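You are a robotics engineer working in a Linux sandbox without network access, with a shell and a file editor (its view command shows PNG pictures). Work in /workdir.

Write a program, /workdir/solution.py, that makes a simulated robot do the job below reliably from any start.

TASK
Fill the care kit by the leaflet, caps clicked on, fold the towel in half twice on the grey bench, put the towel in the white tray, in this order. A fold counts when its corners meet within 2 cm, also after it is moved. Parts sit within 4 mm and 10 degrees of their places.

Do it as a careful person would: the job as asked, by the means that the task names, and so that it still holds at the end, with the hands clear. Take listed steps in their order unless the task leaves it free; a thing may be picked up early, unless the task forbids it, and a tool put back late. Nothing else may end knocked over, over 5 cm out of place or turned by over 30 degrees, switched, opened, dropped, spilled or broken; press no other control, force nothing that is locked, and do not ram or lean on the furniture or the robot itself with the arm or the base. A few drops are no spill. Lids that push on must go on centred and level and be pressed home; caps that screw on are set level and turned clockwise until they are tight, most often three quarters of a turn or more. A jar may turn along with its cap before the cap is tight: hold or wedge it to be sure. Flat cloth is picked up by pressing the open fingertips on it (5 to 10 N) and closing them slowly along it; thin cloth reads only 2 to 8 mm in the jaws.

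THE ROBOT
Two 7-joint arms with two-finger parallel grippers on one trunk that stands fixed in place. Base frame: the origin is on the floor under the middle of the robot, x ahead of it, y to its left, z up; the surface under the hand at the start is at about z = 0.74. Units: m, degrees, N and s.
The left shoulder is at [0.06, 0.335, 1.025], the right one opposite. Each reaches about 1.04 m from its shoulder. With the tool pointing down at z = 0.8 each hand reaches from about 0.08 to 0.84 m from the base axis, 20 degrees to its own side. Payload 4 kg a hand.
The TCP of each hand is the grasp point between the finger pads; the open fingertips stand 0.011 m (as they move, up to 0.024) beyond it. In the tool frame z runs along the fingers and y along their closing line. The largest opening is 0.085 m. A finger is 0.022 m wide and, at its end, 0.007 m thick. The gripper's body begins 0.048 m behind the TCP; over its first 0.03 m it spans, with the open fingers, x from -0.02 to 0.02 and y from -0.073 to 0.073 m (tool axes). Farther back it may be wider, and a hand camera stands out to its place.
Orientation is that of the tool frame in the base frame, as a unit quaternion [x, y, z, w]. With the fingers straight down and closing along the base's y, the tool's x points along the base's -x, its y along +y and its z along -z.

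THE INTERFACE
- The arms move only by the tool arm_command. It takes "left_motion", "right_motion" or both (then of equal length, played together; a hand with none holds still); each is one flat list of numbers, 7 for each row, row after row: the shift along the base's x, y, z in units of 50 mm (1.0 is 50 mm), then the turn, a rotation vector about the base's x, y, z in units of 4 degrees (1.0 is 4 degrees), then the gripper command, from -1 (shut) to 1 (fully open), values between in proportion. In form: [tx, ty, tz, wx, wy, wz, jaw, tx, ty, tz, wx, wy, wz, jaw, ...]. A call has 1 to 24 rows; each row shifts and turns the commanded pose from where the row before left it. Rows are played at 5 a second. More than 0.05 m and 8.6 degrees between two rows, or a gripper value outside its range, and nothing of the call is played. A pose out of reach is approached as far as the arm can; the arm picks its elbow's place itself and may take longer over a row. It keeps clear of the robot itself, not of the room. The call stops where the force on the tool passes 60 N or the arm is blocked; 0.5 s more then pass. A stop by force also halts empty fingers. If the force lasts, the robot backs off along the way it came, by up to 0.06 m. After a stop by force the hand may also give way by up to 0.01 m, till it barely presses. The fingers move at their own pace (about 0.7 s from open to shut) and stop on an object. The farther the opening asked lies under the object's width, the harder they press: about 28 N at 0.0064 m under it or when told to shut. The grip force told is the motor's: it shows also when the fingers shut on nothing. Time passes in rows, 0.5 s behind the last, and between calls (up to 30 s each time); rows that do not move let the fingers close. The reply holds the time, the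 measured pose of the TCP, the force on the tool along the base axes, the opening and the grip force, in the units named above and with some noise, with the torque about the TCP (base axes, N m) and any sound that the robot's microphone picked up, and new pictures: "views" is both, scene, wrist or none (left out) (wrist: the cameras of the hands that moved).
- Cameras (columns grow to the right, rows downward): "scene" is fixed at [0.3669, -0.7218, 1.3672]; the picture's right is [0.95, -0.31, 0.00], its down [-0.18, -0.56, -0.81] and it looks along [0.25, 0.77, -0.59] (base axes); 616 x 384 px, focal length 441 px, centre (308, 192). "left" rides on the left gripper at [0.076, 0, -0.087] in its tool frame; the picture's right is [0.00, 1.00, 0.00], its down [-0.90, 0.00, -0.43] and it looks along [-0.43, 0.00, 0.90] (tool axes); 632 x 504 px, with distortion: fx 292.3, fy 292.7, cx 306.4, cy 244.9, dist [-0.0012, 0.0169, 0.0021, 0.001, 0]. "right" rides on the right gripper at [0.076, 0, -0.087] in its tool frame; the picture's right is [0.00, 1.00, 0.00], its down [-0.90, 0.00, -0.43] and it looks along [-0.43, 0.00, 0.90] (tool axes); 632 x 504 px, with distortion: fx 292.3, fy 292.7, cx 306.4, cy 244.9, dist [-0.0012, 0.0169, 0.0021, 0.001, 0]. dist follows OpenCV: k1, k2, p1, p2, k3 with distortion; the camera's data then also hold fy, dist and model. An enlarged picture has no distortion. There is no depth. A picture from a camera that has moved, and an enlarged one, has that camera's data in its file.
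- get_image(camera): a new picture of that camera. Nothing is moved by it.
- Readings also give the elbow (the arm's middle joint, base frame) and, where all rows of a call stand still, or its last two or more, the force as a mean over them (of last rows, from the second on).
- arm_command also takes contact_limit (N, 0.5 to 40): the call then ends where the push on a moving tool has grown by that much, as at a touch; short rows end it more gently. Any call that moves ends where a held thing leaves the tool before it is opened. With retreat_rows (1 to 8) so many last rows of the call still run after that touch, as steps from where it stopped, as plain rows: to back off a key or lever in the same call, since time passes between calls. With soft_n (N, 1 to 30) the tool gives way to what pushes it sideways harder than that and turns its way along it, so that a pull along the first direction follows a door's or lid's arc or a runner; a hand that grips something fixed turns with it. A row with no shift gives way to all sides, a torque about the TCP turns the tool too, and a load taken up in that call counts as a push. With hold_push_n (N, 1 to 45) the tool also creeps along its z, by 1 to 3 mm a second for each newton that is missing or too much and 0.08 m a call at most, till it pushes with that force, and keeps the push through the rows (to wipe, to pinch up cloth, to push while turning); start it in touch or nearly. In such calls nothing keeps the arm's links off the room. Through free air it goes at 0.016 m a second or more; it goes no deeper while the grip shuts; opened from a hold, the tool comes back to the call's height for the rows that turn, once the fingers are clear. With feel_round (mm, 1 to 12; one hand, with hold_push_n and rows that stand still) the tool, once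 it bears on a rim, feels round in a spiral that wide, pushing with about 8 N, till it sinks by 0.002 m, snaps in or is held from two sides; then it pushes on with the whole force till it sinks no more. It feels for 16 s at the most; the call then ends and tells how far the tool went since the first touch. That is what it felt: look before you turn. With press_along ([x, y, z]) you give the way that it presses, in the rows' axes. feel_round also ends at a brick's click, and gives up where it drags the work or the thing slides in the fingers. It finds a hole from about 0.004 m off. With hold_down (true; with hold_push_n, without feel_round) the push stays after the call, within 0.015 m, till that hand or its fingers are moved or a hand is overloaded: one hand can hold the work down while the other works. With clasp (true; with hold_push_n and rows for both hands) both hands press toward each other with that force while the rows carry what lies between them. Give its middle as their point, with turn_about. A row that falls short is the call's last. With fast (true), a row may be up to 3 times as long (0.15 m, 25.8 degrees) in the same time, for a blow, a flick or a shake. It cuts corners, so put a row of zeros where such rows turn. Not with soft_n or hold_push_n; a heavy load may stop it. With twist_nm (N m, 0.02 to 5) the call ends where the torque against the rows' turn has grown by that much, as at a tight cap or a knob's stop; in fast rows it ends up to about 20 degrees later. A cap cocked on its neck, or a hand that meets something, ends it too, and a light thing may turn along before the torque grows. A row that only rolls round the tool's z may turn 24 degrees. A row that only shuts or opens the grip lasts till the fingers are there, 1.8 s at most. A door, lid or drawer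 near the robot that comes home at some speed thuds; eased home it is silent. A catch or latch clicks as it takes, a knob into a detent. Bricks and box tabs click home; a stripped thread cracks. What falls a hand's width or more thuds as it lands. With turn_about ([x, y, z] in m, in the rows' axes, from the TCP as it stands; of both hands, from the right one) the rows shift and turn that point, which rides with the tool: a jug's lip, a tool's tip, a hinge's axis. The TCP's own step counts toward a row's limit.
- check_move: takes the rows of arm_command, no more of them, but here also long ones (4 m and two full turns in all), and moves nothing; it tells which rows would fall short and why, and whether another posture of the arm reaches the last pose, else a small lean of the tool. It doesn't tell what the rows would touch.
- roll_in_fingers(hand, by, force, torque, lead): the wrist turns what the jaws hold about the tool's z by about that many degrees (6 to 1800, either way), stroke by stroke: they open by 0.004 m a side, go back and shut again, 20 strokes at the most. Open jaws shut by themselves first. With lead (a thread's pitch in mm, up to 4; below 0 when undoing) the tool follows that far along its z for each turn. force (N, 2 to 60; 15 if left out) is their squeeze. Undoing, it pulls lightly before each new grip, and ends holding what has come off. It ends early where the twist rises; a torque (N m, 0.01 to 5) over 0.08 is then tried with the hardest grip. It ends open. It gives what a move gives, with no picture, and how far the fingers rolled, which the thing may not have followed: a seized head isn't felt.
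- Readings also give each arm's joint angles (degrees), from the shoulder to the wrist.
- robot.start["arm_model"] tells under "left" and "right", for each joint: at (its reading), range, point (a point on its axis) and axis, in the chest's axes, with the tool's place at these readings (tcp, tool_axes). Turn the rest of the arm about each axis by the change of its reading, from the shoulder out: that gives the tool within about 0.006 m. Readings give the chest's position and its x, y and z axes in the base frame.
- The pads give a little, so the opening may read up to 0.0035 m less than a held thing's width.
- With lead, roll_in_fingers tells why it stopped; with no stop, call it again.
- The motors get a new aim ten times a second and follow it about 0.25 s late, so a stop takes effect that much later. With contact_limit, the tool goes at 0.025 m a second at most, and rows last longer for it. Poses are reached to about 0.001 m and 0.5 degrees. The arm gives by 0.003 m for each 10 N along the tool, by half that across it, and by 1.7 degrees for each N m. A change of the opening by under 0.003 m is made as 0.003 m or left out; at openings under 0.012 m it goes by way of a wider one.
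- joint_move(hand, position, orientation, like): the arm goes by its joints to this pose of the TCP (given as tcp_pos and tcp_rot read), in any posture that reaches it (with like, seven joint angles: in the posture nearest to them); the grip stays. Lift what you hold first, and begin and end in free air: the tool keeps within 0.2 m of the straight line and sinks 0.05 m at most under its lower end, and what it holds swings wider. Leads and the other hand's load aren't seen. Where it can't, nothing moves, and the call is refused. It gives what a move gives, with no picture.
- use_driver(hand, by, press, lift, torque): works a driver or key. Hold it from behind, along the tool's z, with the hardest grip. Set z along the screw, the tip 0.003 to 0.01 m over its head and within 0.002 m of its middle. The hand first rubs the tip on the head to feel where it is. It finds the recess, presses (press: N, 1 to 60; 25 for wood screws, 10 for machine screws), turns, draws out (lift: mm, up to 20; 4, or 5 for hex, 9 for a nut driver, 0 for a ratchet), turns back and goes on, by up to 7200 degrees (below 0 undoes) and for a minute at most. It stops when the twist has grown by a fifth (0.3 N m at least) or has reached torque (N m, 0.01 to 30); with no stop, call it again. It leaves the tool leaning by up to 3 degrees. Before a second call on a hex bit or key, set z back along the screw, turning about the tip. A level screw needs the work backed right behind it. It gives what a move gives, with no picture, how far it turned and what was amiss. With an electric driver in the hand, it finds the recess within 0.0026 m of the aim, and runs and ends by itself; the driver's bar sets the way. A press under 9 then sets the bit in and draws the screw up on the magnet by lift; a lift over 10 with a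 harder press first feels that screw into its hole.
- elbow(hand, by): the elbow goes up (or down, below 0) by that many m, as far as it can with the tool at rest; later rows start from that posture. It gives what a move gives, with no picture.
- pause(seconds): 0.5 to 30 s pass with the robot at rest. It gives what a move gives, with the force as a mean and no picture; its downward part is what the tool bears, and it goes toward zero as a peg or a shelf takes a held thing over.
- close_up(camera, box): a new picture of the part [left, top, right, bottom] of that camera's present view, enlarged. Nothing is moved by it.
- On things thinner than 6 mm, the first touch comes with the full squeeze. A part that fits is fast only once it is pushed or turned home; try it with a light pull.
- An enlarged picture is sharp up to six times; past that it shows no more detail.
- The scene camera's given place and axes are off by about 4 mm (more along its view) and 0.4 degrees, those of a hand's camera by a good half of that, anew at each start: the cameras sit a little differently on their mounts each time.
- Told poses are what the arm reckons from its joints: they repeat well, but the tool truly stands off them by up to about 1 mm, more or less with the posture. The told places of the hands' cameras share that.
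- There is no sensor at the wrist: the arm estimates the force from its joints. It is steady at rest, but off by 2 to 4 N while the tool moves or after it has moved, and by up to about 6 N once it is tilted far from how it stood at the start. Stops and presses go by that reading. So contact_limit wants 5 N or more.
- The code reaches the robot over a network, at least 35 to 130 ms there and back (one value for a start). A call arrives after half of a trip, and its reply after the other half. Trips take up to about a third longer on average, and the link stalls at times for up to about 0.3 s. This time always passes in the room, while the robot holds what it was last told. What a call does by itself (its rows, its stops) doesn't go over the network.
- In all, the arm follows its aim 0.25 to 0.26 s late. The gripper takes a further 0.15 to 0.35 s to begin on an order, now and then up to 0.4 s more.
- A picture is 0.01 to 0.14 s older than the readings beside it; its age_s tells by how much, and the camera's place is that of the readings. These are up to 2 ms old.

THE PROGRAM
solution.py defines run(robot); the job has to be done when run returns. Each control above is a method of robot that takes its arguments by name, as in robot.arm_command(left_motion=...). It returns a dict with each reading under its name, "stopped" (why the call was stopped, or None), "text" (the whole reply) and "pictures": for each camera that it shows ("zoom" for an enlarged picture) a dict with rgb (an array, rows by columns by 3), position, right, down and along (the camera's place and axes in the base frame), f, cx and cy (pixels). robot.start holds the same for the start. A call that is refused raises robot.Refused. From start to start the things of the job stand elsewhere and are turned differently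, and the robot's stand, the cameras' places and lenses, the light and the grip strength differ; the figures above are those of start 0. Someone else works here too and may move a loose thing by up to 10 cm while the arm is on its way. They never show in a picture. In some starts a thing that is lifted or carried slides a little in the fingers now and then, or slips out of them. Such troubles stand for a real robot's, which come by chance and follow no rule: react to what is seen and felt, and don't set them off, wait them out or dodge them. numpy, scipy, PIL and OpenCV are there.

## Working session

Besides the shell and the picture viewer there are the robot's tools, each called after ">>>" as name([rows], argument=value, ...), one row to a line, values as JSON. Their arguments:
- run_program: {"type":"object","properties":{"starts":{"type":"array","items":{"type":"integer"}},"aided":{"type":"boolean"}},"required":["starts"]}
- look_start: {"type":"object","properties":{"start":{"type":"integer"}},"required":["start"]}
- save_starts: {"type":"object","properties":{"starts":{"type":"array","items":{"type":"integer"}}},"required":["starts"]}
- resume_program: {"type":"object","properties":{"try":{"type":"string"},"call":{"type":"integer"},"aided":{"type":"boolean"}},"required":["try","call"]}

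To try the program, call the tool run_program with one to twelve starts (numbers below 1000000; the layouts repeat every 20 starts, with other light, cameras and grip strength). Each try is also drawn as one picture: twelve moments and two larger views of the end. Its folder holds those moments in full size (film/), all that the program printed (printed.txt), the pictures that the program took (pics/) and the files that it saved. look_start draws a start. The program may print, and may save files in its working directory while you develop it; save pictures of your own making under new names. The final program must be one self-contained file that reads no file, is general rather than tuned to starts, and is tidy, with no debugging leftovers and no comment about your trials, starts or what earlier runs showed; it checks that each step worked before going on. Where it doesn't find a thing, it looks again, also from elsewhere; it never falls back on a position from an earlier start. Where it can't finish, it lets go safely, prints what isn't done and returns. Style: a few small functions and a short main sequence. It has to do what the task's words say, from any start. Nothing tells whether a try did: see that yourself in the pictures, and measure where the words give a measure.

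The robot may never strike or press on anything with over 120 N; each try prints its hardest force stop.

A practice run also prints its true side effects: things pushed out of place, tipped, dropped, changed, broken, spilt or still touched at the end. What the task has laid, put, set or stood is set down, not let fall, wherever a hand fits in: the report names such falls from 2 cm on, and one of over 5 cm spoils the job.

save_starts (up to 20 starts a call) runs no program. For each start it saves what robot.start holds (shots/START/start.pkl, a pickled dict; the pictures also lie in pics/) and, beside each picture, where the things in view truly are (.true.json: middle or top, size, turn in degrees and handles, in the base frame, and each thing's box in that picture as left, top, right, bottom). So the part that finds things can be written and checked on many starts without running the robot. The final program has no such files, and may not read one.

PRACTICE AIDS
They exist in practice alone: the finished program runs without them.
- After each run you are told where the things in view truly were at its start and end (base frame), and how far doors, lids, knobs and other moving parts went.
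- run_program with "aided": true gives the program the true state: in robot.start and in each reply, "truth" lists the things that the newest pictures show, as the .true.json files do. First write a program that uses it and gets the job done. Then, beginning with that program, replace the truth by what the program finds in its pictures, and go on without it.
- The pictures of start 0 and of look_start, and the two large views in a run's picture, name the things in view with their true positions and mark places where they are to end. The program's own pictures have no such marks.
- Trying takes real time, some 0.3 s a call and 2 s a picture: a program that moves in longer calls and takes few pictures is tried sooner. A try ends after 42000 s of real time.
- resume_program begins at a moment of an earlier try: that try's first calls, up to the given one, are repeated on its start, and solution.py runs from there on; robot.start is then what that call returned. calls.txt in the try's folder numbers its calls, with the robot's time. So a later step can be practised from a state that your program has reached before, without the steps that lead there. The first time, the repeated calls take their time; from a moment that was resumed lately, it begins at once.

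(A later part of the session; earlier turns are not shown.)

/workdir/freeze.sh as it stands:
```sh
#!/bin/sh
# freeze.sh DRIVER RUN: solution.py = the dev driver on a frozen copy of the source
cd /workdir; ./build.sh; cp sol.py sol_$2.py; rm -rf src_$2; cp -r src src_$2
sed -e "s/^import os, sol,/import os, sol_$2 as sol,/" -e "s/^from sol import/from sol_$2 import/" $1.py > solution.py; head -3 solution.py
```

```bash
cd /workdir; cat src/d_fold.py src/e_main.py
```

```text
class Pinches:
    """Both hands upright on a line of the towel. The line's angle is the bearing from the right hand to the left."""
    length = TOWEL_SIDE - BITE

    def __init__(self, centre, angle, span, end_centre):
        self.span, self.turn, self.room = span, {}, 0.155
        for hand in HANDS:
            ends = [(a, easy_yaw(hand, self.point(hand, c, a))) for c, a in ((centre, angle), (end_centre, 90))]
            twist = {turn: max(abs(a + turn - easy) for a, easy in ends) for turn in range(-360, 541, 180)}
            outward = [turn for turn in twist if (turn % 360 == 180) == (hand == "left") and twist[turn] < 140]
            turn = min(outward or twist, key=twist.get)
            self.turn[hand] = min([turn + skew for skew in (0, 15, -15, 30, -30, 45, -45)], key=lambda t: max(
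                18, np.linalg.norm(level_pose(hand, self.point(hand, centre, angle), 0.0, angle + t, BITE)[4:6])))
            self.room = self.room if outward else 0.22

    def point(self, hand, centre, angle):
        return centre + SIDE[hand] * self.span / 2 * heading(angle)

    def poses(self, centre, angle, up, opening=0.0, tilt=(0.0, 0.0)):
        """The hands lean apart as they need room."""
        apart = np.clip((self.room - self.span) * 160, 0, 18)
        return {h: level_pose(h, self.point(h, centre, angle), up, angle + turn, opening,
                              tilt - SIDE[h] * apart * heading(angle + turn) * np.sign(heading(turn)[0]))
                for h, turn in self.turn.items()}

    def hanging(self, x, y, up):
        return self.poses(np.array([x, y - 0.4 * max(0.26 - self.span, 0.0)]), 90, up, tilt=X * np.clip((x - 0.26) * 200, -20, 0))


class Faces:
    """Both hands on the corners of an edge, which they hold from the sides by its faces."""
    length = TOWEL_SIDE - AHEAD
    span = TOWEL_SIDE - 2 * DEPTH - 0.012

    def poses(self, centre, angle, up, turned):
        """The hands roll, so that the towel leaves them ahead (turned 0), downward (1) or backward (2)."""
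        tilt = TILT + np.interp(turned, [0.0, 1.0, 1.5], [0, 10, -5])
        return {h: easy_face_pose(h, centre + SIDE[h] * self.span / 2 * heading(angle), up, angle - 90, tilt, 80 * turned, 8 * turned)
                for h in HANDS}

    def hanging(self, x, y, up):
        return self.poses(np.array([x, y]), 90, up, 1.0)

    def flat(self, centre):
        return self.poses(centre + 0.118 * X, 90, 0.018, 1.4)


def drawn_back(p, way, rise, upright):
    """The leant hand with its fingertips drawn back level and raised, and leant less by upright degrees."""
    new = np.r_[p[:4], p[4:6] - upright * unit(p[4:6]), p[6]]
    return changed(new, fingertip(p) + at_height(-way * unit(p[4:6]), rise) - fingertip(new))


def laying_way(centre, angle, swerve, tilts):
    """Poses of the right hand, which holds the folded towel by its corners, from over the tray's empty part till it lies there.
    The towel is drawn out along its diagonal, far enough to leave no pleat, and swerves to pass clear of the parts in the foam."""
    end, draw = from_frame(np.r_[centre, angle], [-0.058, -0.047]), 0.182 * heading(angle + 45 + swerve)
    return [easy_face_pose("right", end + along * draw, 0.018 + 0.146 * rise, angle + 45 * turned, np.interp(turned, [0, 1], tilts), 90 * turned)
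            for along, rise, turned in LAY]


class Towel:
    """Spreads, folds and stows the towel. The corners that the heap is pinched by stay creased; creased points to their side."""

    def __init__(self, arms):
        self.arms = arms
        self.front = self.left = self.spot = None
        self.creased = np.zeros(2)
        self.flat = self.missed = False

    # ------------------------------------------------------------ looking

    def view(self, target, distance, yaw, lean=9.0, off_axis=16.5, outward=None, **others):
        """The left hand's picture of a place on the bench."""
        p = within_reach("left", view_pose(at_height(target, BENCH_Z), distance, yaw, lean, off_axis), outward)
        self.arms.move({"left": p, **others}, step=0.05, rest=1, views="wrist")
        return self.arms.seen("left")

    def survey_bench(self):
        """Measure the bench's front and left edges, and the left camera's mounting."""
        for target, yaw in (((0.42, 0.28), 270), ((0.35, 0.25), 180), ((0.45, 0.1), 270), ((0.45, 0.45), 270)):
            pictures = [self.view(target, 0.52, yaw)]
            guess = find_bench(pictures[0])
            if guess is None:
                continue
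            pictures += [self.view(guess[:2] + place, 0.26, yaw, 0, 20, X)
                         for place, yaw in (((0.14, -0.05), 270), ((0.07, -0.1), 180), ((0.14, -0.06), 90))]
            corner, mount, share = fit_edges(bench_edges, [dict(p, rgb=p["rgb"][..., 2:].repeat(3, axis=2)) for p in pictures],
                                             guess, np.zeros(6), 0.012)
            print("bench", corner.round(4).tolist(), (mount * 1000).round(1), round(share, 2))
            if share > 0.6:
                self.arms.mount["left"] = mount
                self.front, self.left = from_frame(corner, [0.0, -0.15])[0], from_frame(corner, [0.12, 0.0])[1]
                self.spot = np.array([np.clip(0.36, self.front + 0.035, self.front + 0.085) + TOWEL_SIDE / 2, self.left - 0.17])
                return
        raise Failed("the bench's edges were not found")

    def park(self, y):
        """The right hand's waiting pose. A twisted arm is brought there at once, from far enough back to swing clear of the leaflet."""
        arms, p = self.arms, pose([0.48, y, BENCH_Z + 0.28], 205)
        if arms.twisted("right"):
            here = arms.pose["right"]
            back = changed(here, [min(0.4 - here[0], 0.0), -0.04, 0.0], z=max(here[2], BENCH_Z + 0.23), opening=OPEN)
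            arms.go("right", within_reach("right", back), step=0.05)
            arms.untwist("right", p)
        return p

    def on_bench(self, places):
        return (places[..., 0] > self.front + 0.003) & (places[..., 1] < self.left - 0.003)

    def shape(self, picture, centre, half):
        """Outline and area of the towel round a place. Beyond the bench's edges, the floor is of a warm colour too."""
        plan = Plan(centre, half, 0.001, BENCH_Z + 0.003)
        return outline(plan, plan.draw(picture, warmth(picture)) > np.where(self.on_bench(plan.points), 0.45, 0.85))

    def shape_below(self, place, distance=0.24):
        """The towel's outline and area round a place, seen from straight above."""
        yaw = 90 if self.arms.pose["left"][3] < 150 else 270
        points, area = self.shape(self.view(place, distance, yaw, 0, 20, X), place, 0.17)
        self.note("find")
        if area < 0.002:
            raise Spoilt("the towel is not where it should be")
        return points, area

    def look(self, centre, room=0.0):
        """Outline and area of the towel, seen from above."""
        yaw = min((180, 270), key=lambda y: abs(y - self.arms.pose["left"][3]))
        picture = self.view(centre, 0.45, yaw, right=self.park(min(centre[1] - 0.38, -0.25) - room))
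        self.arms.untwist("right")
        return self.shape(picture, centre, 0.35)

    def locate(self):
        """The towel's outline and area from right above it. It is looked for where it is laid out, then round about."""
        for place in self.spot + [(0.0, -0.02), (0.0, -0.25), (0.2, 0.0), (-0.15, 0.0)]:
            points, area = self.look(place)
            if area > 0.004:
                middle = points.mean(axis=0)
                return self.look(middle) if np.linalg.norm(middle - place) > 0.08 else (points, area)
        raise Failed("the towel was not found on the bench")

    def find(self, corner, reach):
        """The corner as it is seen from straight above."""
        tip = tip_near(self.shape_below(corner.point(0.02, 0.02))[0], corner.place, heading(corner.angle - SIDE[corner.hand] * 45), reach)
        if tip is None:
            raise Spoilt("a corner is not where it should be")
        return Corner(corner.hand, tip.place, wrap(bearing(tip.inward) + SIDE[corner.hand] * 45))

    # ------------------------------------------------------------ handling cloth

    def sweep(self, poses, opening, sides):
        """Work the fingers slowly to an opening while one fingertip of each hand keeps its place."""
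        paths, steps = {}, int(max(abs(opening - p[6]) for p in poses.values()) / 0.007) + 1
        for h, p in poses.items():
            gaps = p[6] + np.clip(np.arange(-1, steps + 2) / steps, 0, 1) * (opening - p[6])
            sway = 0.0006 * rotation(p).apply([1.0, 0.0, 0.0])
            paths[h] = [changed(opened(p, gaps[k], sides[h]), sway * (k % 2), opening=gaps[k + 1]) for k in range(steps + 2)]
        if self.arms.play(paths):
            self.arms.move({h: path[-1] for h, path in paths.items()}, rest=2)

    def press(self, poses, force):
        """Set the fingertips down. Returns the poses in which they press with that force."""
        arms = self.arms
        arms.move({h: changed(p, 0.025 * UP) for h, p in poses.items()}, step=0.025, rest=2)
        free = {h: arms.force(h)[2] for h in poses}
        poses = {h: changed(p, -(0.001 + 0.0003 * force) * UP) for h, p in poses.items()}
        arms.move({h: changed(p, 0.012 * UP) for h, p in poses.items()}, poses, step=0.02, rest=2)
        return {h: changed(p, np.clip((arms.force(h)[2] - free[h] - force) * 0.0003, -0.003, 0.006) * UP) for h, p in poses.items()}

    def glide(self, *goals, speed=0.02, rest=0, **options):
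        """Move through the goals with a gentle start and stop, so that the towel does not swing."""
        hands = list(goals[0])
        nodes = np.array([[self.arms.pose[h] for h in hands]] + [[goal[h] for h in hands] for goal in goals])
        spans = np.abs(np.diff(nodes, axis=0))
        cost = np.maximum(np.linalg.norm(spans[..., :3], axis=-1) / speed,
                          (spans[..., 3] + np.linalg.norm(spans[..., 4:6], axis=-1)) / 8).max(axis=1)
        run = np.r_[0, np.cumsum(cost + 1e-6)]
        pace = np.r_[np.convolve(np.ones(int(np.ceil(run[-1]))), np.ones(4) / 4), np.zeros(rest)]
        reached = np.cumsum(pace) / pace.sum() * run[-1]
        return self.arms.play({h: [np.array([np.interp(r, run, column) for column in nodes[:, k].T]) for r in reached]
                               for k, h in enumerate(hands)}, **options)

    def gripping(self, hand):
        return self.arms.pose[hand][6] == 0.0 and self.arms.width(hand) > 0.0005

    def feels(self, hand, layers):
        """Whether what the fingers hold is as thick as so many layers."""
        return THICKNESS[layers][0] < self.arms.width(hand) < THICKNESS[layers][1]

    def carry(self, *goals, **options):
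        """Glide with the towel in every hand that moves."""
        why = self.glide(*goals, **options)
        if why or not all(map(self.gripping, goals[0])):
            raise Spoilt(why or "the towel is not in the fingers")

    def let_go(self, hands, opening):
        """Open the fingers, draw them back and go up."""
        arms = self.arms
        arms.move({h: changed(arms.pose[h], opening=opening) for h in hands}, rest=1)
        back = {h: within_reach(h, changed(arms.pose[h], -0.05 * rotation(arms.pose[h]).apply(UP))) for h in hands}
        arms.move(back, {h: within_reach(h, changed(p, 0.05 * UP)) for h, p in back.items()}, step=0.025)

    def withdraw(self, uppers, way=0.035, rise=0.003, upright=0.0):
        """Lift the upper fingers, which are on these sides, and draw the lower ones out from under the towel."""
        arms = self.arms
        self.sweep({h: arms.pose[h] for h in uppers}, 0.018, {h: -side for h, side in uppers.items()})
        back = {h: within_reach(h, drawn_back(arms.pose[h], way, rise, upright)) for h in uppers}
        arms.move(back, step=0.012)
        arms.move({h: within_reach(h, changed(p, 0.08 * UP)) for h, p in back.items()}, rest=1)
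        self.note("off")

    def put_down(self):
        """Let go of the towel, in the middle of the free part of the bench if the hands hold it up, and go up."""
        arms = self.arms
        shut = [h for h in HANDS if arms.pose[h][6] == 0.0]
        ends = [fingertip(arms.pose[h]) for h in shut if self.gripping(h)]
        if any(end[2] > BENCH_Z + 0.04 for end in ends):
            middle = np.mean(ends, axis=0)
            shift = at_height(self.spot - middle[:2], 0.0)
            self.glide(*[{h: within_reach(h, changed(arms.pose[h], step)) for h in shut} for step in (
                0.04 * UP, shift - 0.06 * np.r_[X, 0.0] + 0.04 * UP, shift + np.r_[0.06 * X, BENCH_Z + 0.05 - middle[2]])], speed=0.03)
        if shut:
            self.let_go(shut, 0.05)

    def push(self, stops, force):
        """Set the left hand's open fingertips on the towel and take it through the stops, each a dict of poses by hand."""
        arms, start = self.arms, stops[0]["left"]
        arms.go("left", changed(start, 0.1 * UP), step=0.05)
        arms.untwist("left")
        sunk = self.press({"left": start}, force)["left"][:3] - start[:3]
        self.glide(*[dict(stop, left=changed(stop["left"], sunk)) for stop in stops], speed=0.015)
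        arms.go("left", changed(stops[-1]["left"], 0.02 * UP), changed(stops[-1]["left"], 0.08 * UP), step=0.03)
        self.note("slid")

    def pat(self, corner, layers):
        """Stroke out over a corner with the left hand's shut fingertips, just clear of it, and press it: a dog-ear is laid flat."""
        yaw, thick = self.arms.pose["left"][3], layers * PLY
        start, end = [level_pose("left", corner.point(inside, inside + 0.002), thick + 0.01, yaw) for inside in (0.045, 0.011)]
        self.arms.go("left", changed(start, 0.04 * UP), step=0.04, rest=1)
        self.arms.go("left", start, end, changed(end, -0.0115 * UP), step=0.008, rest=2)
        self.note("pat")
        self.arms.go("left", changed(end, 0.06 * UP), step=0.025)
        self.note("patted")
        return corner

    def at_edge(self, x, out, up, opening, tilt=FLAT):
        """The left hand, held nearly flat, with the end of its lower pad so far out from the bench's left edge."""
        return face_pose("left", np.array([x, self.left + out]), up, 0.0, opening, tilt)

    def take_left(self, place, grip):
        """Wedge the left hand's lower finger under what droops over the left edge beside a corner's place, and shut.
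        If what it gets is too thick or too thin, it lets go again. Returns whether it holds."""
        arms, x = self.arms, place[0] + grip.ahead
        clear, wedge = [[self.at_edge(x, out, up, 0.078, tilt) for out, up, tilt in way]
                        for way in (CLEAR_OF_EDGE, WEDGE if place[1] > self.left + 0.022 else SHORT_WEDGE)]
        arms.go("left", *clear, step=0.04)
        arms.go("left", *wedge, step=0.012, rest=1)
        self.note("under")
        self.sweep({"left": arms.pose["left"]}, 0.0, {"left": -1.0})
        arms.go("left", arms.pose["left"], rest=1)
< truncated lines 262-376 >
...ws no edge that the hands can take")
        return usable[-1]

    def comb(self, hold, flat=False):
        """Pull the hanging towel taut between the hands, and draw it onto the bench over the front edge, if flat then all of it."""
        arms, y, top = self.arms, self.spot[1], hold.length + 0.047
        self.note("lifted")
        before = hold.span - np.linalg.norm(fingertip(arms.pose["left"]) - fingertip(arms.pose["right"]))
        hold.span += 0.12
        arms.move(hold.hanging(self.front + 0.08, y, top), step=0.005, contact_limit=5)
        hold.span = before + np.linalg.norm(fingertip(arms.pose["left"]) - fingertip(arms.pose["right"])) - 0.005
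        print("span", round(hold.span, 3))
        self.carry(hold.hanging(self.front + 0.06, y, top))
        end = hold.flat(self.spot) if flat else hold.hanging(self.spot[0] - TOWEL_SIDE / 2 + hold.length - 0.015, y, 0.055)
        self.carry(*[hold.hanging(self.front + x, y, up) for x, up in ((-0.035, top - 0.02), (-0.035, top - 0.11), (0.12, 0.09))], end, rest=1)
        self.note("drawn")

    def lay_out(self, grip, hold):
        """Pinch the towel up by two tips, comb it and let go. The inner fingers keep their place as they shut."""
        arms = self.arms
        above, near = self.approach(hold, *grip.line()[:2])
        arms.move(above, step=0.05)
        for hand in HANDS:
            arms.untwist(hand)
        arms.move(near, step=0.05, rest=2, views="wrist")
        grip.ends = {h: t.quality > 0.1 and tip_near(self.shape(arms.seen(h), t.place, 0.16)[0], t.place, t.inward, 0.015) or t
                     for h, t in grip.ends.items()}
        centre, angle, hold.span, inward = grip.line()
        poses = self.press(hold.poses(centre, angle, PLY / 2, BITE, inward * np.degrees(PLY / BITE)), PRESS)
        self.note("pressed")
        self.sweep(poses, 0.0, {h: np.round(rotation(p).apply([0.0, 1.0, 0.0])[:2] @ inward * 0.7) for h, p in poses.items()})
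        self.note("shut")
        hold.span -= 0.008
        self.carry(hold.poses(centre + inward * BITE / 2, angle, 0.04), speed=0.02)
        self.carry(*self.raised(hold, centre, angle), speed=0.04)
        self.creased = np.array([-inward, heading(angle)]) @ self.creased if self.creased.any() else X
        self.flat = False
        self.comb(hold)
        self.glide(hold.hanging(arms.pose["left"][0] + 0.02, self.spot[1], 0.005), rest=1)
        self.let_go(HANDS, 0.06)

    def spread(self):
        """Lay the towel out till its near corners are clean. Returns them."""
        best, stalled, combed = 0.0, 0, False
        for _ in range(7):
            points, area = self.locate()
            self.note(f"look area {area:.4f}")
            best, stalled = max(best, area), 0 if area > best + 0.003 or area > 0.078 else stalled + 1
            found = [t for t in tips(points) if self.on_bench(t.place)]
            print([((t.place * 1000).round().tolist(), round(t.angle), round(float(t.quality), 2)) for t in found if t.angle < 125])
            corners = near_corners(points, tips(points))
            if corners and area > 0.052:
                return corners
            try:
                self.lay_out(*self.choose_grip(ranked(points, found, combed, self.creased), stalled // 2 % 2))
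                combed = True
            except Spoilt as trouble:
                print("SPOILT", trouble)
                self.put_down()
                combed = False
        raise Failed("the towel could not be spread out")

    # ------------------------------------------------------------ folding

    def take_edge(self, left, right):
        """Take the near corners by their faces, the right one first, and lift the towel."""
        arms, hold = self.arms, Faces()
        self.take_right(self.find(right, 0.03))
        self.note("right off")
        grip = CREASED if self.creased @ (X - Y) < -0.5 else CLEAN
        for place in self.pulls(self.find(left, 0.1), grip, lambda end: easy_face_pose("right", end.point(AHEAD, 0.262), 0.022, 0.0)):
            if self.take_left(place, grip):
                break
        self.note("left off")
        ends = [fingertip(arms.pose[h])[:2] for h in HANDS]
        centre, angle, top = np.mean(ends, axis=0), bearing(ends[0] - ends[1]), np.array([self.front + 0.08, self.spot[1]])
        self.carry({h: changed(arms.pose[h], 0.015 * UP) for h in HANDS}, hold.poses(centre, angle, 0.04, 0.0))
        self.note("held")
        self.carry(*[hold.poses(centre + share * (top - centre), angle + share * (90 - angle), up, turned)
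                     for share, up, turned in ((0.3, 0.16, 0.8), (1.0, hold.length + 0.047, 1.0))], speed=0.04)
        return hold

    def draw_out(self):
        """Bring the towel to lie flat with its far edge in the hands. Each pass swaps the near and the far edge;
        creased corners must be in the hands in the last one, so that they end up inside."""
        for _ in range(6):
            hold = self.take_edge(*self.spread())
            last = self.flat and self.creased[0] < 0.4
            self.creased, self.flat = self.creased * [-1, 1], True
            self.comb(hold, flat=not last)
            if last:
                return hold
            self.withdraw(SIDE)
        raise Spoilt("the towel does not stay flat")

    def first_fold(self, hold):
        """Lay the far edge, which the hands hold, onto the near one. If its corners are not clean, it is laid back.
        The hands stop short by what the corners creep on when they are let go."""
        arms, radius = self.arms, TOWEL_SIDE / 2 - AHEAD
        near = {h: fingertip(arms.pose[h])[:2] + (0.045 - hold.length) * X + SIDE[h] * 0.02 * Y for h in HANDS}
        uneven = (hold.span + 0.005 + 2 * DEPTH - TOWEL_SIDE) / 2

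        def arc(turn):
            left, right = [near[h] + turn / 180 * creep * X for h, creep in zip(HANDS, (0.002, 0.01))]
            along, ahead = unit(left - right), AHEAD + radius * (1 + heading(turn)[0])
            return hold.poses((left + right) / 2 - ahead * across(along) + uneven * along, bearing(along),
                              0.011 + 0.7 * radius * heading(turn)[1], np.interp(turn, [8, 45, 75, 170], [1.5, 1.0, 1.0, 0.0]))

        for turns, reach in (((45, 60, 75, 90, 105), 0.09), ((120, 140), 0.04)):
            self.carry(*map(arc, turns), rest=1, views="wrist")
            self.note("arc")
            seen = {h: outermost(self.shape(arms.seen(h), near[h], 0.16)[0], Corner(h, near[h], 0.0), reach) for h in HANDS}
            near = {h: place for h, (place, _) in seen.items()}
            self.note("near", seen)
        if max(gap for _, gap in seen.values()) > 0.013 or not 0.272 < np.linalg.norm(near["left"] - near["right"]) < 0.31 \
                or abs(uneven) > 0.008:
            self.carry(*map(arc, (120, 90, 60, 45)), hold.flat(self.spot), speed=0.03, rest=1)
            self.withdraw(SIDE)
            raise Spoilt("the corners are not clean")
        self.carry(arc(155), arc(168), arc(180), speed=0.012, rest=1)
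        self.note("landed")
        self.withdraw(SIDE)

    def second_fold(self):
        """Pull the left end over the bench's edge, grip it and peel it over onto the right end. Returns the corners there.
        It goes beyond them by what it creeps back later."""
        points, area = self.look(self.spot - 0.075 * X, 0.3)
        self.note("FOLD1")
        if not neat(points, area, TOWEL_SIDE):
            raise Spoilt("the first fold is askew")
        corners = quad(points)
        angle = bearing(corners[0] - corners[1]) - 90
        left = self.pat(Corner("left", self.find(Corner("left", corners[0], angle), 0.03).place, angle), 2)
        for end in self.pulls(left, STRIP):
            near = self.find(Corner("right", end - 0.285 * Y, 0.0), 0.05).place
            self.note("stack", near)
            if self.take_left(end, STRIP):
                break
        self.note("left off")
        start, corners = fingertip(self.arms.pose["left"])[:2], Corner("right", near, bearing(end - near) - 90)
        goal = corners.point(start[0] - end[0] + 0.001, end[1] - start[1] - 0.0065)
        way = [{"left": face_pose("left", start + share * (goal - start), up, share * corners.angle, 0.0, tilt)} for share, up, tilt in PEEL]
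        self.carry(*way[:-4])
        self.carry(*way[-4:], speed=0.015, rest=1)
        self.note("over")
        self.withdraw({"left": -1.0})
        return corners

    # ------------------------------------------------------------ stowing

    def check_folded(self, corners):
        """Look whether the towel is a neat square. Returns its corners as they are seen."""
        points, area = self.shape_below(corners.point(0.075, 0.075), 0.3)
        self.note("FOLD2")
        tip = tip_near(points, corners.place, heading(corners.angle + 45), 0.04)
        if not neat(points, area, TOWEL_SIDE / 2) or tip is None:
            raise Spoilt("the second fold is askew")
        return Corner("right", tip.place, (cv2.minAreaRect((points * 1000).astype(np.float32))[2] + 45) % 90 - 45)

    def pick_folded(self, corners):
        """Turn the folded towel's open side out over the left edge, and take it with the left hand. Returns the corners' place."""
        return next(place for place in self.pulls(Corner("left", corners.place, corners.angle + 90), SQUARE) if self.take_left(place, SQUARE))

    def hand_over(self, place):
        """Lift the folded towel, whose corners lie at a place beside the left hand's fingers, and pass them to the right hand.
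        Till that has them, the gripped edge is kept level, or the layers would part; then the corners are turned up.
        The right fingers slide up to the corners nearly shut, which straightens them."""
        arms = self.arms
        self.note("left off")
        start, top = fingertip(arms.pose["left"])[:2], np.array([max(0.4, self.front + 0.12), self.left - 0.22])
        self.carry(*[{"left": face_pose("left", start + share * (top - start), up, 0.0, 0.0, tilt, roll)} for share, up, tilt, roll in LIFT],
                   speed=0.025, rest=2)

        def both(turn, further):
            left, right = [face_pose(h, top, LIFT[-1][1] + turn / 900, 0.0, 0.0, tilt, 90) for h, tilt in zip(HANDS, (LIFT[-1][2] + turn, 88 - turn))]
            tips = fingertip(left) + rotation(left).apply([place[0] - start[0], 0.0, start[1] - place[1]])
            return {"left": left, "right": changed(right, tips + rotation(right).apply([STACK_GRIP[0] + further, 0.0, STACK_GRIP[1]]) - fingertip(right))}

        for further in (0.0, 0.008):
            grip = both(0, further)["right"]
            before, below = [changed(grip, rotation(grip).apply([0.028, 0.0, z]), opening=0.07) for z in (-0.07, 0.0)]
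            arms.go("right", before, step=0.05)
            self.note("offered")
            arms.go("right", below, step=0.02, rest=1)
            arms.go("right", changed(below, opening=0.016), rest=1)
            arms.go("right", changed(grip, opening=0.016), step=0.01, rest=1)
            self.note("combed")
            arms.go("right", grip, rest=1)
            self.note("right off")
            if self.feels("right", 4):
                self.carry(*[both(turn, further) for turn in (11, 22, 33, 43)])
                self.note("both")
                self.let_go(["left"], 0.03)
                arms.go("left", changed(arms.pose["left"], 0.12 * np.r_[Y, 0.0]))
                self.note("passed")
                return
            self.let_go(["right"], 0.07)
        raise Spoilt("the right hand did not get all layers")

    def choose_way(self, tray):
        """The easiest way into the tray's empty part. The right hand keeps off the foam's side, and if it can off the leaflet's;
        leant too far, it would touch the rim."""
        centre = from_frame(tray, POCKET)
        easy, ways = easy_yaw("right", centre), []
        for side, tilts in itertools.product(SWERVE, LAY_TILTS):
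            angle = easy - 157 + wrap(tray[2] + side - easy + 157)
            way = laying_way(centre, angle, SWERVE[side], tilts)
            strain = max(abs(stretch("right", p) - 0.48) for p in way) + max(abs(p[3] - easy) for p in way) / 1500
            lean = max(np.linalg.norm(p[4:6]) for p in way)
            ways.append((strain + 0.15 * max(heading(angle)[1], 0.0) + 0.03 * max(lean - 50, 0.0) - sum(tilts) / 200, way))
        for _, way in sorted(ways, key=lambda option: option[0]):
            if self.arms.reaches(*[{"right": p} for p in (*way, drawn_back(way[-1], *OUT_OF_TRAY))]):
                print("way", round(way[-1][3] - 180), np.round([np.linalg.norm(p[4:6]) for p in way]).tolist())
                return [{"right": p} for p in way]
        raise Spoilt("the tray is out of reach")

    def lay_in(self, tray):
        """Lay the towel that hangs in the right hand into the tray."""
        way = self.choose_way(tray)
        self.carry(way[0], speed=0.03, rest=2)
        self.note("overtray")
        self.carry(*way[1:], speed=0.018, rest=1)
        self.note("laid")
        self.withdraw({"right": -1.0}, *OUT_OF_TRAY)

    def check_stowed(self, tray):
        """Look whether the towel lies in the tray's empty part as a neat square."""
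        arms, centre = self.arms, from_frame(tray, POCKET)
        arms.go("right", within_reach("right", changed(arms.pose["right"], z=BENCH_Z + 0.17)))
        view = view_pose(at_height(centre, BENCH_Z), 0.3, arms.pose["right"][3], 0, 20)
        arms.go("right", within_reach("right", view), rest=1, views="wrist")
        points, area = self.shape(arms.seen("right"), centre, 0.14)
        self.note("END")
        if not neat(points, area, TOWEL_SIDE / 2) or np.abs(to_frame(tray, points) - POCKET).max() > 0.104:
            raise Failed("the towel does not lie neatly in the tray")


# ---------------------------------------------------------------- the job

def fold_and_stow(towel, kit, undone):
    """Fold the towel twice and lay it in the tray. What goes wrong is put down and begun anew."""
    towel.survey_bench()
    for _ in range(4):
        undone[:] = STEPS[1:]
        try:
            towel.first_fold(towel.draw_out())
            corners = towel.pat(towel.check_folded(towel.second_fold()), 4)
            undone.pop(0)
            tray = kit.locate_tray()
            towel.hand_over(towel.pick_folded(corners))
            towel.lay_in(tray)
            towel.check_stowed(tray)
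            return undone.clear()
        except Spoilt as trouble:
            print("Beginning anew:", trouble)
            towel.put_down()
    raise Failed("the towel went wrong again and again")


def run(robot):
    arms = Arms(robot)
    kit, towel, undone = Kit(arms), Towel(arms), list(STEPS)
    try:
        kit.fill()
        undone.pop(0)
        fold_and_stow(towel, kit, undone)
    except (Failed, robot.Refused) as why:
        print(f"Not done: {', '.join(undone)} ({why}).")
        (kit if STEPS[0] in undone else towel).put_down()
```

```bash
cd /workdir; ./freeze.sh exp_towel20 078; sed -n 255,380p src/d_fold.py
```

```text
import sys; sys.path.insert(0,'/workdir')
import os, sol_078 as sol, dev, json, pickle, glob, copy
from sol_078 import *
        clear, wedge = [[self.at_edge(x, out, up, 0.078, tilt) for out, up, tilt in way]
                        for way in (CLEAR_OF_EDGE, WEDGE if place[1] > self.left + 0.022 else SHORT_WEDGE)]
        arms.go("left", *clear, step=0.04)
        arms.go("left", *wedge, step=0.012, rest=1)
        self.note("under")
        self.sweep({"left": arms.pose["left"]}, 0.0, {"left": -1.0})
        arms.go("left", arms.pose["left"], rest=1)
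        self.note("gripped")
        if self.feels("left", grip.layers):
            return True
        self.sweep({"left": arms.pose["left"]}, 0.03, {"left": -1.0})
        arms.go("left", changed(arms.pose["left"], 0.02 * np.r_[Y, 0.0]), *clear[::-1], step=0.025)
        return False

    def pulls(self, corner, grip, follow=None):
        """Pull a corner out over the bench's left edge and yield its place, for each try at a grip. A right hand that holds
        the towel follows by the pose that follow gives. The folded towel is measured by its inner side, for it slides
        off if it is pulled too far."""
        farthest = SHOULDER["left"][0] + np.sqrt(0.634 ** 2 - (self.left + 0.05) ** 2) - grip.ahead
        ahead, square = min(max(corner.place[0], 0.31, self.front + 0.05), farthest), grip is SQUARE
        for out in grip.overhangs:
            end = Corner("left", np.array([ahead, self.left + out]), grip.angle)
            stops = [{"left": pad_pose(c, grip.layers)} for c in (corner, end)]
            if follow:
                stops[0]["right"], stops[1]["right"] = self.arms.pose["right"], follow(end)
            self.push(stops, 6.0)
            points = self.shape_below(end.point(0.02, 0.075 if square else 0.035), 0.3 if square else 0.24)[0]
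            x = (points[np.abs(points[:, 1] - self.left + 0.012) < 0.012, 0] - (out + 0.024) * heading(grip.angle)[1]).min(initial=ahead)
            beside = points[np.abs(points[:, 0] - x - 0.035) < 0.035, 1]
            y = beside.min(initial=9.0) + TOWEL_SIDE / 2 + 0.007 if square else beside.max(initial=-9.0)
            print("   edge", round(x - end.place[0], 3), "overhang", round(y - self.left, 3), round(beside.max(initial=-9.0) - self.left, 3))
            if abs(y - self.left) > 0.08 or abs(x - ahead) > 0.05:
                break
            corner = Corner("left", np.array([x, y + 0.004]), grip.angle)
            if (-0.01 < y - end.place[1] < 0.008) if square else (0.003 - out < y - end.place[1] < 0.013):
                yield np.array([x, (y + end.place[1]) / 2 - 0.002 if square else end.place[1]])
                corner.place[1] = corner.place[1] if square else end.place[1]
        raise Spoilt("the left hand did not get the towel's edge")

    def hanging_tip(self, views, place):
        """The corner that hangs free near a place, as the right hand sees it from these views, or None."""
        arms, pictures, pixels = self.arms, [], []
        for view in views:
            arms.go("right", view, step=0.025, rest=2, views="wrist")
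            self.note("flank")
            wide = arms.seen("right")
            pictures.append(arms.close_up("right", wide, place, 0.07))
            mask = warmth(pictures[-1], bench_colour(wide)) > np.where(self.on_bench(sight_ends(pictures[-1])), 0.61, 0.85)
            pixels.append(lowest_point(pictures[-1], mask, place, 0.062))
        if any(pixel is None for pixel in pixels):
            return None
        tip, miss = triangulate(pictures, pixels, place)
        print("   flank", ((tip - place) * 1000).round().tolist(), round(miss * 1000, 1))
        self.note("tip", tip)
        return tip if miss < 0.004 and np.linalg.norm(tip - place) < 0.055 and tip[2] > BENCH_Z + 0.01 else None

    def take_right(self, corner):
        """The left hand pinches the right side edge up, and the right hand shuts on the corner that then hangs free.
        Its far finger keeps short of the cloth beyond the pinch. If that fails, the edge is set down again;
        the next try leaves a flap of another length."""
        arms, yaw = self.arms, 270 + corner.angle
        flap = FLAPS["missed" if self.missed else "creased" if self.creased @ (X + Y) < -0.5 else "clean"]
        pinch = touch_pose(corner.point(flap + BITE / 2, 0.028), PLY, yaw, (0.0, 0.0), BITE)
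        lifted = touch_pose(corner.point(flap - 0.005, 0.028), 0.06 + flap / 2, yaw, -35 * heading(corner.angle + 90), 0.0)

        def round_tip(tip, *shifts):
            def poses(back):
                p = face_pose("right", tip, 0.0, corner.angle, 0.0, 55, np.interp(tip[2] - lifted[2], [-0.04, -0.015], [-65, -10]), back)
                return [changed(p, tip + rotation(p).apply(np.add([AHEAD, 0.0, DEPTH], shift)) - fingertip(p), opening=0.07) for shift in shifts]
            return eased("right", poses)

        low = at_height(corner.point(flap - 0.04, -0.017), BENCH_Z + 0.035)
        wait, = round_tip(low, (0.03, 0.0, -0.13))
        arms.move({"left": changed(pinch, 0.08 * UP), "right": wait}, step=0.05)
        self.sweep(self.press({"left": pinch}, PRESS), 0.0, {"left": -1.0})
        pinched = arms.pose["left"]
        self.carry({"left": lifted})
        for aside in (0.0, 0.016, -0.016):
            tip = self.hanging_tip(round_tip(low, *[(-0.015, aside + y, -0.09) for y in (0.027, -0.027)]), low + [-0.005, -0.003, 0.033])
            if tip is None:
                continue
            narrower = np.clip((tip - fingertip(lifted)) @ rotation(wait).apply([0.0, 1.0, 0.0]) + 0.005, 0.0, 0.02)
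            before, grip = [changed(p, opening=p[6] - narrower) for p in round_tip(tip, *[(0.0, -narrower / 2, z) for z in (-0.05, 0.0)])]
            arms.go("right", before, grip, step=0.015, rest=1, contact_limit=15)
            arms.go("right", changed(grip, opening=0.0), rest=1)
            self.note("rightgrip")
            if self.feels("right", 1):
                self.missed = False
                self.let_go(["left"], 0.04)
                return self.carry({"right": easy_face_pose("right", corner.point(AHEAD - 0.01, DEPTH + 0.01), 0.022, corner.angle)})
            arms.go("right", grip, before, step=0.025)
        self.missed = not self.missed
        arms.go("right", wait, step=0.025)
        self.carry({"left": changed(pinched, 0.012 * UP)})
        raise Spoilt("the right hand did not get the corner")

    # ------------------------------------------------------------ spreading

    def raised(self, hold, centre, angle):
        """The way up from two pinches to where the towel hangs free."""
        top = np.array([self.front + 0.08, self.spot[1]])
        return [hold.poses(centre + share * (top - centre), angle + share * (90 - angle), up)
                for share, up in ((0.3, 0.16), (0.65, 0.26))] + [hold.hanging(*top, hold.length + 0.047)]

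    def approach(self, hold, centre, angle):
        """The way to just above two pinches."""
        poses = hold.poses(centre, angle, 0.1, BITE)
        return {h: within_reach(h, changed(p, at_height(0.03 * SIDE[h] * heading(angle), 0.08))) for h, p in poses.items()}, poses

    def choose_grip(self, options, skip):
        """The best pair of tips that the hands can take and lay out, after skipping so many."""
        usable = []
        for _, grip in options[:12]:
            centre, angle, span, _ = grip.line()
            hold = Pinches(centre, angle, span, self.spot)
            ok = self.arms.reaches(*self.approach(hold, centre, angle), hold.poses(centre, angle, 0.0, BITE), *self.raised(hold, centre, angle))
            print("option", (centre * 1000).round().tolist(), round(angle), round(span, 3), hold.turn, ok)
            usable += [(grip, hold)] * ok
            if len(usable) > skip:
                break
        if not usable:
            raise Failed("the towel shows no edge that the hands can take")
        return usable[-1]

    def comb(self, hold, flat=False):
        """Pull the hanging towel taut between the hands, and draw it onto the bench over the front edge, if flat then all of it."""
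```

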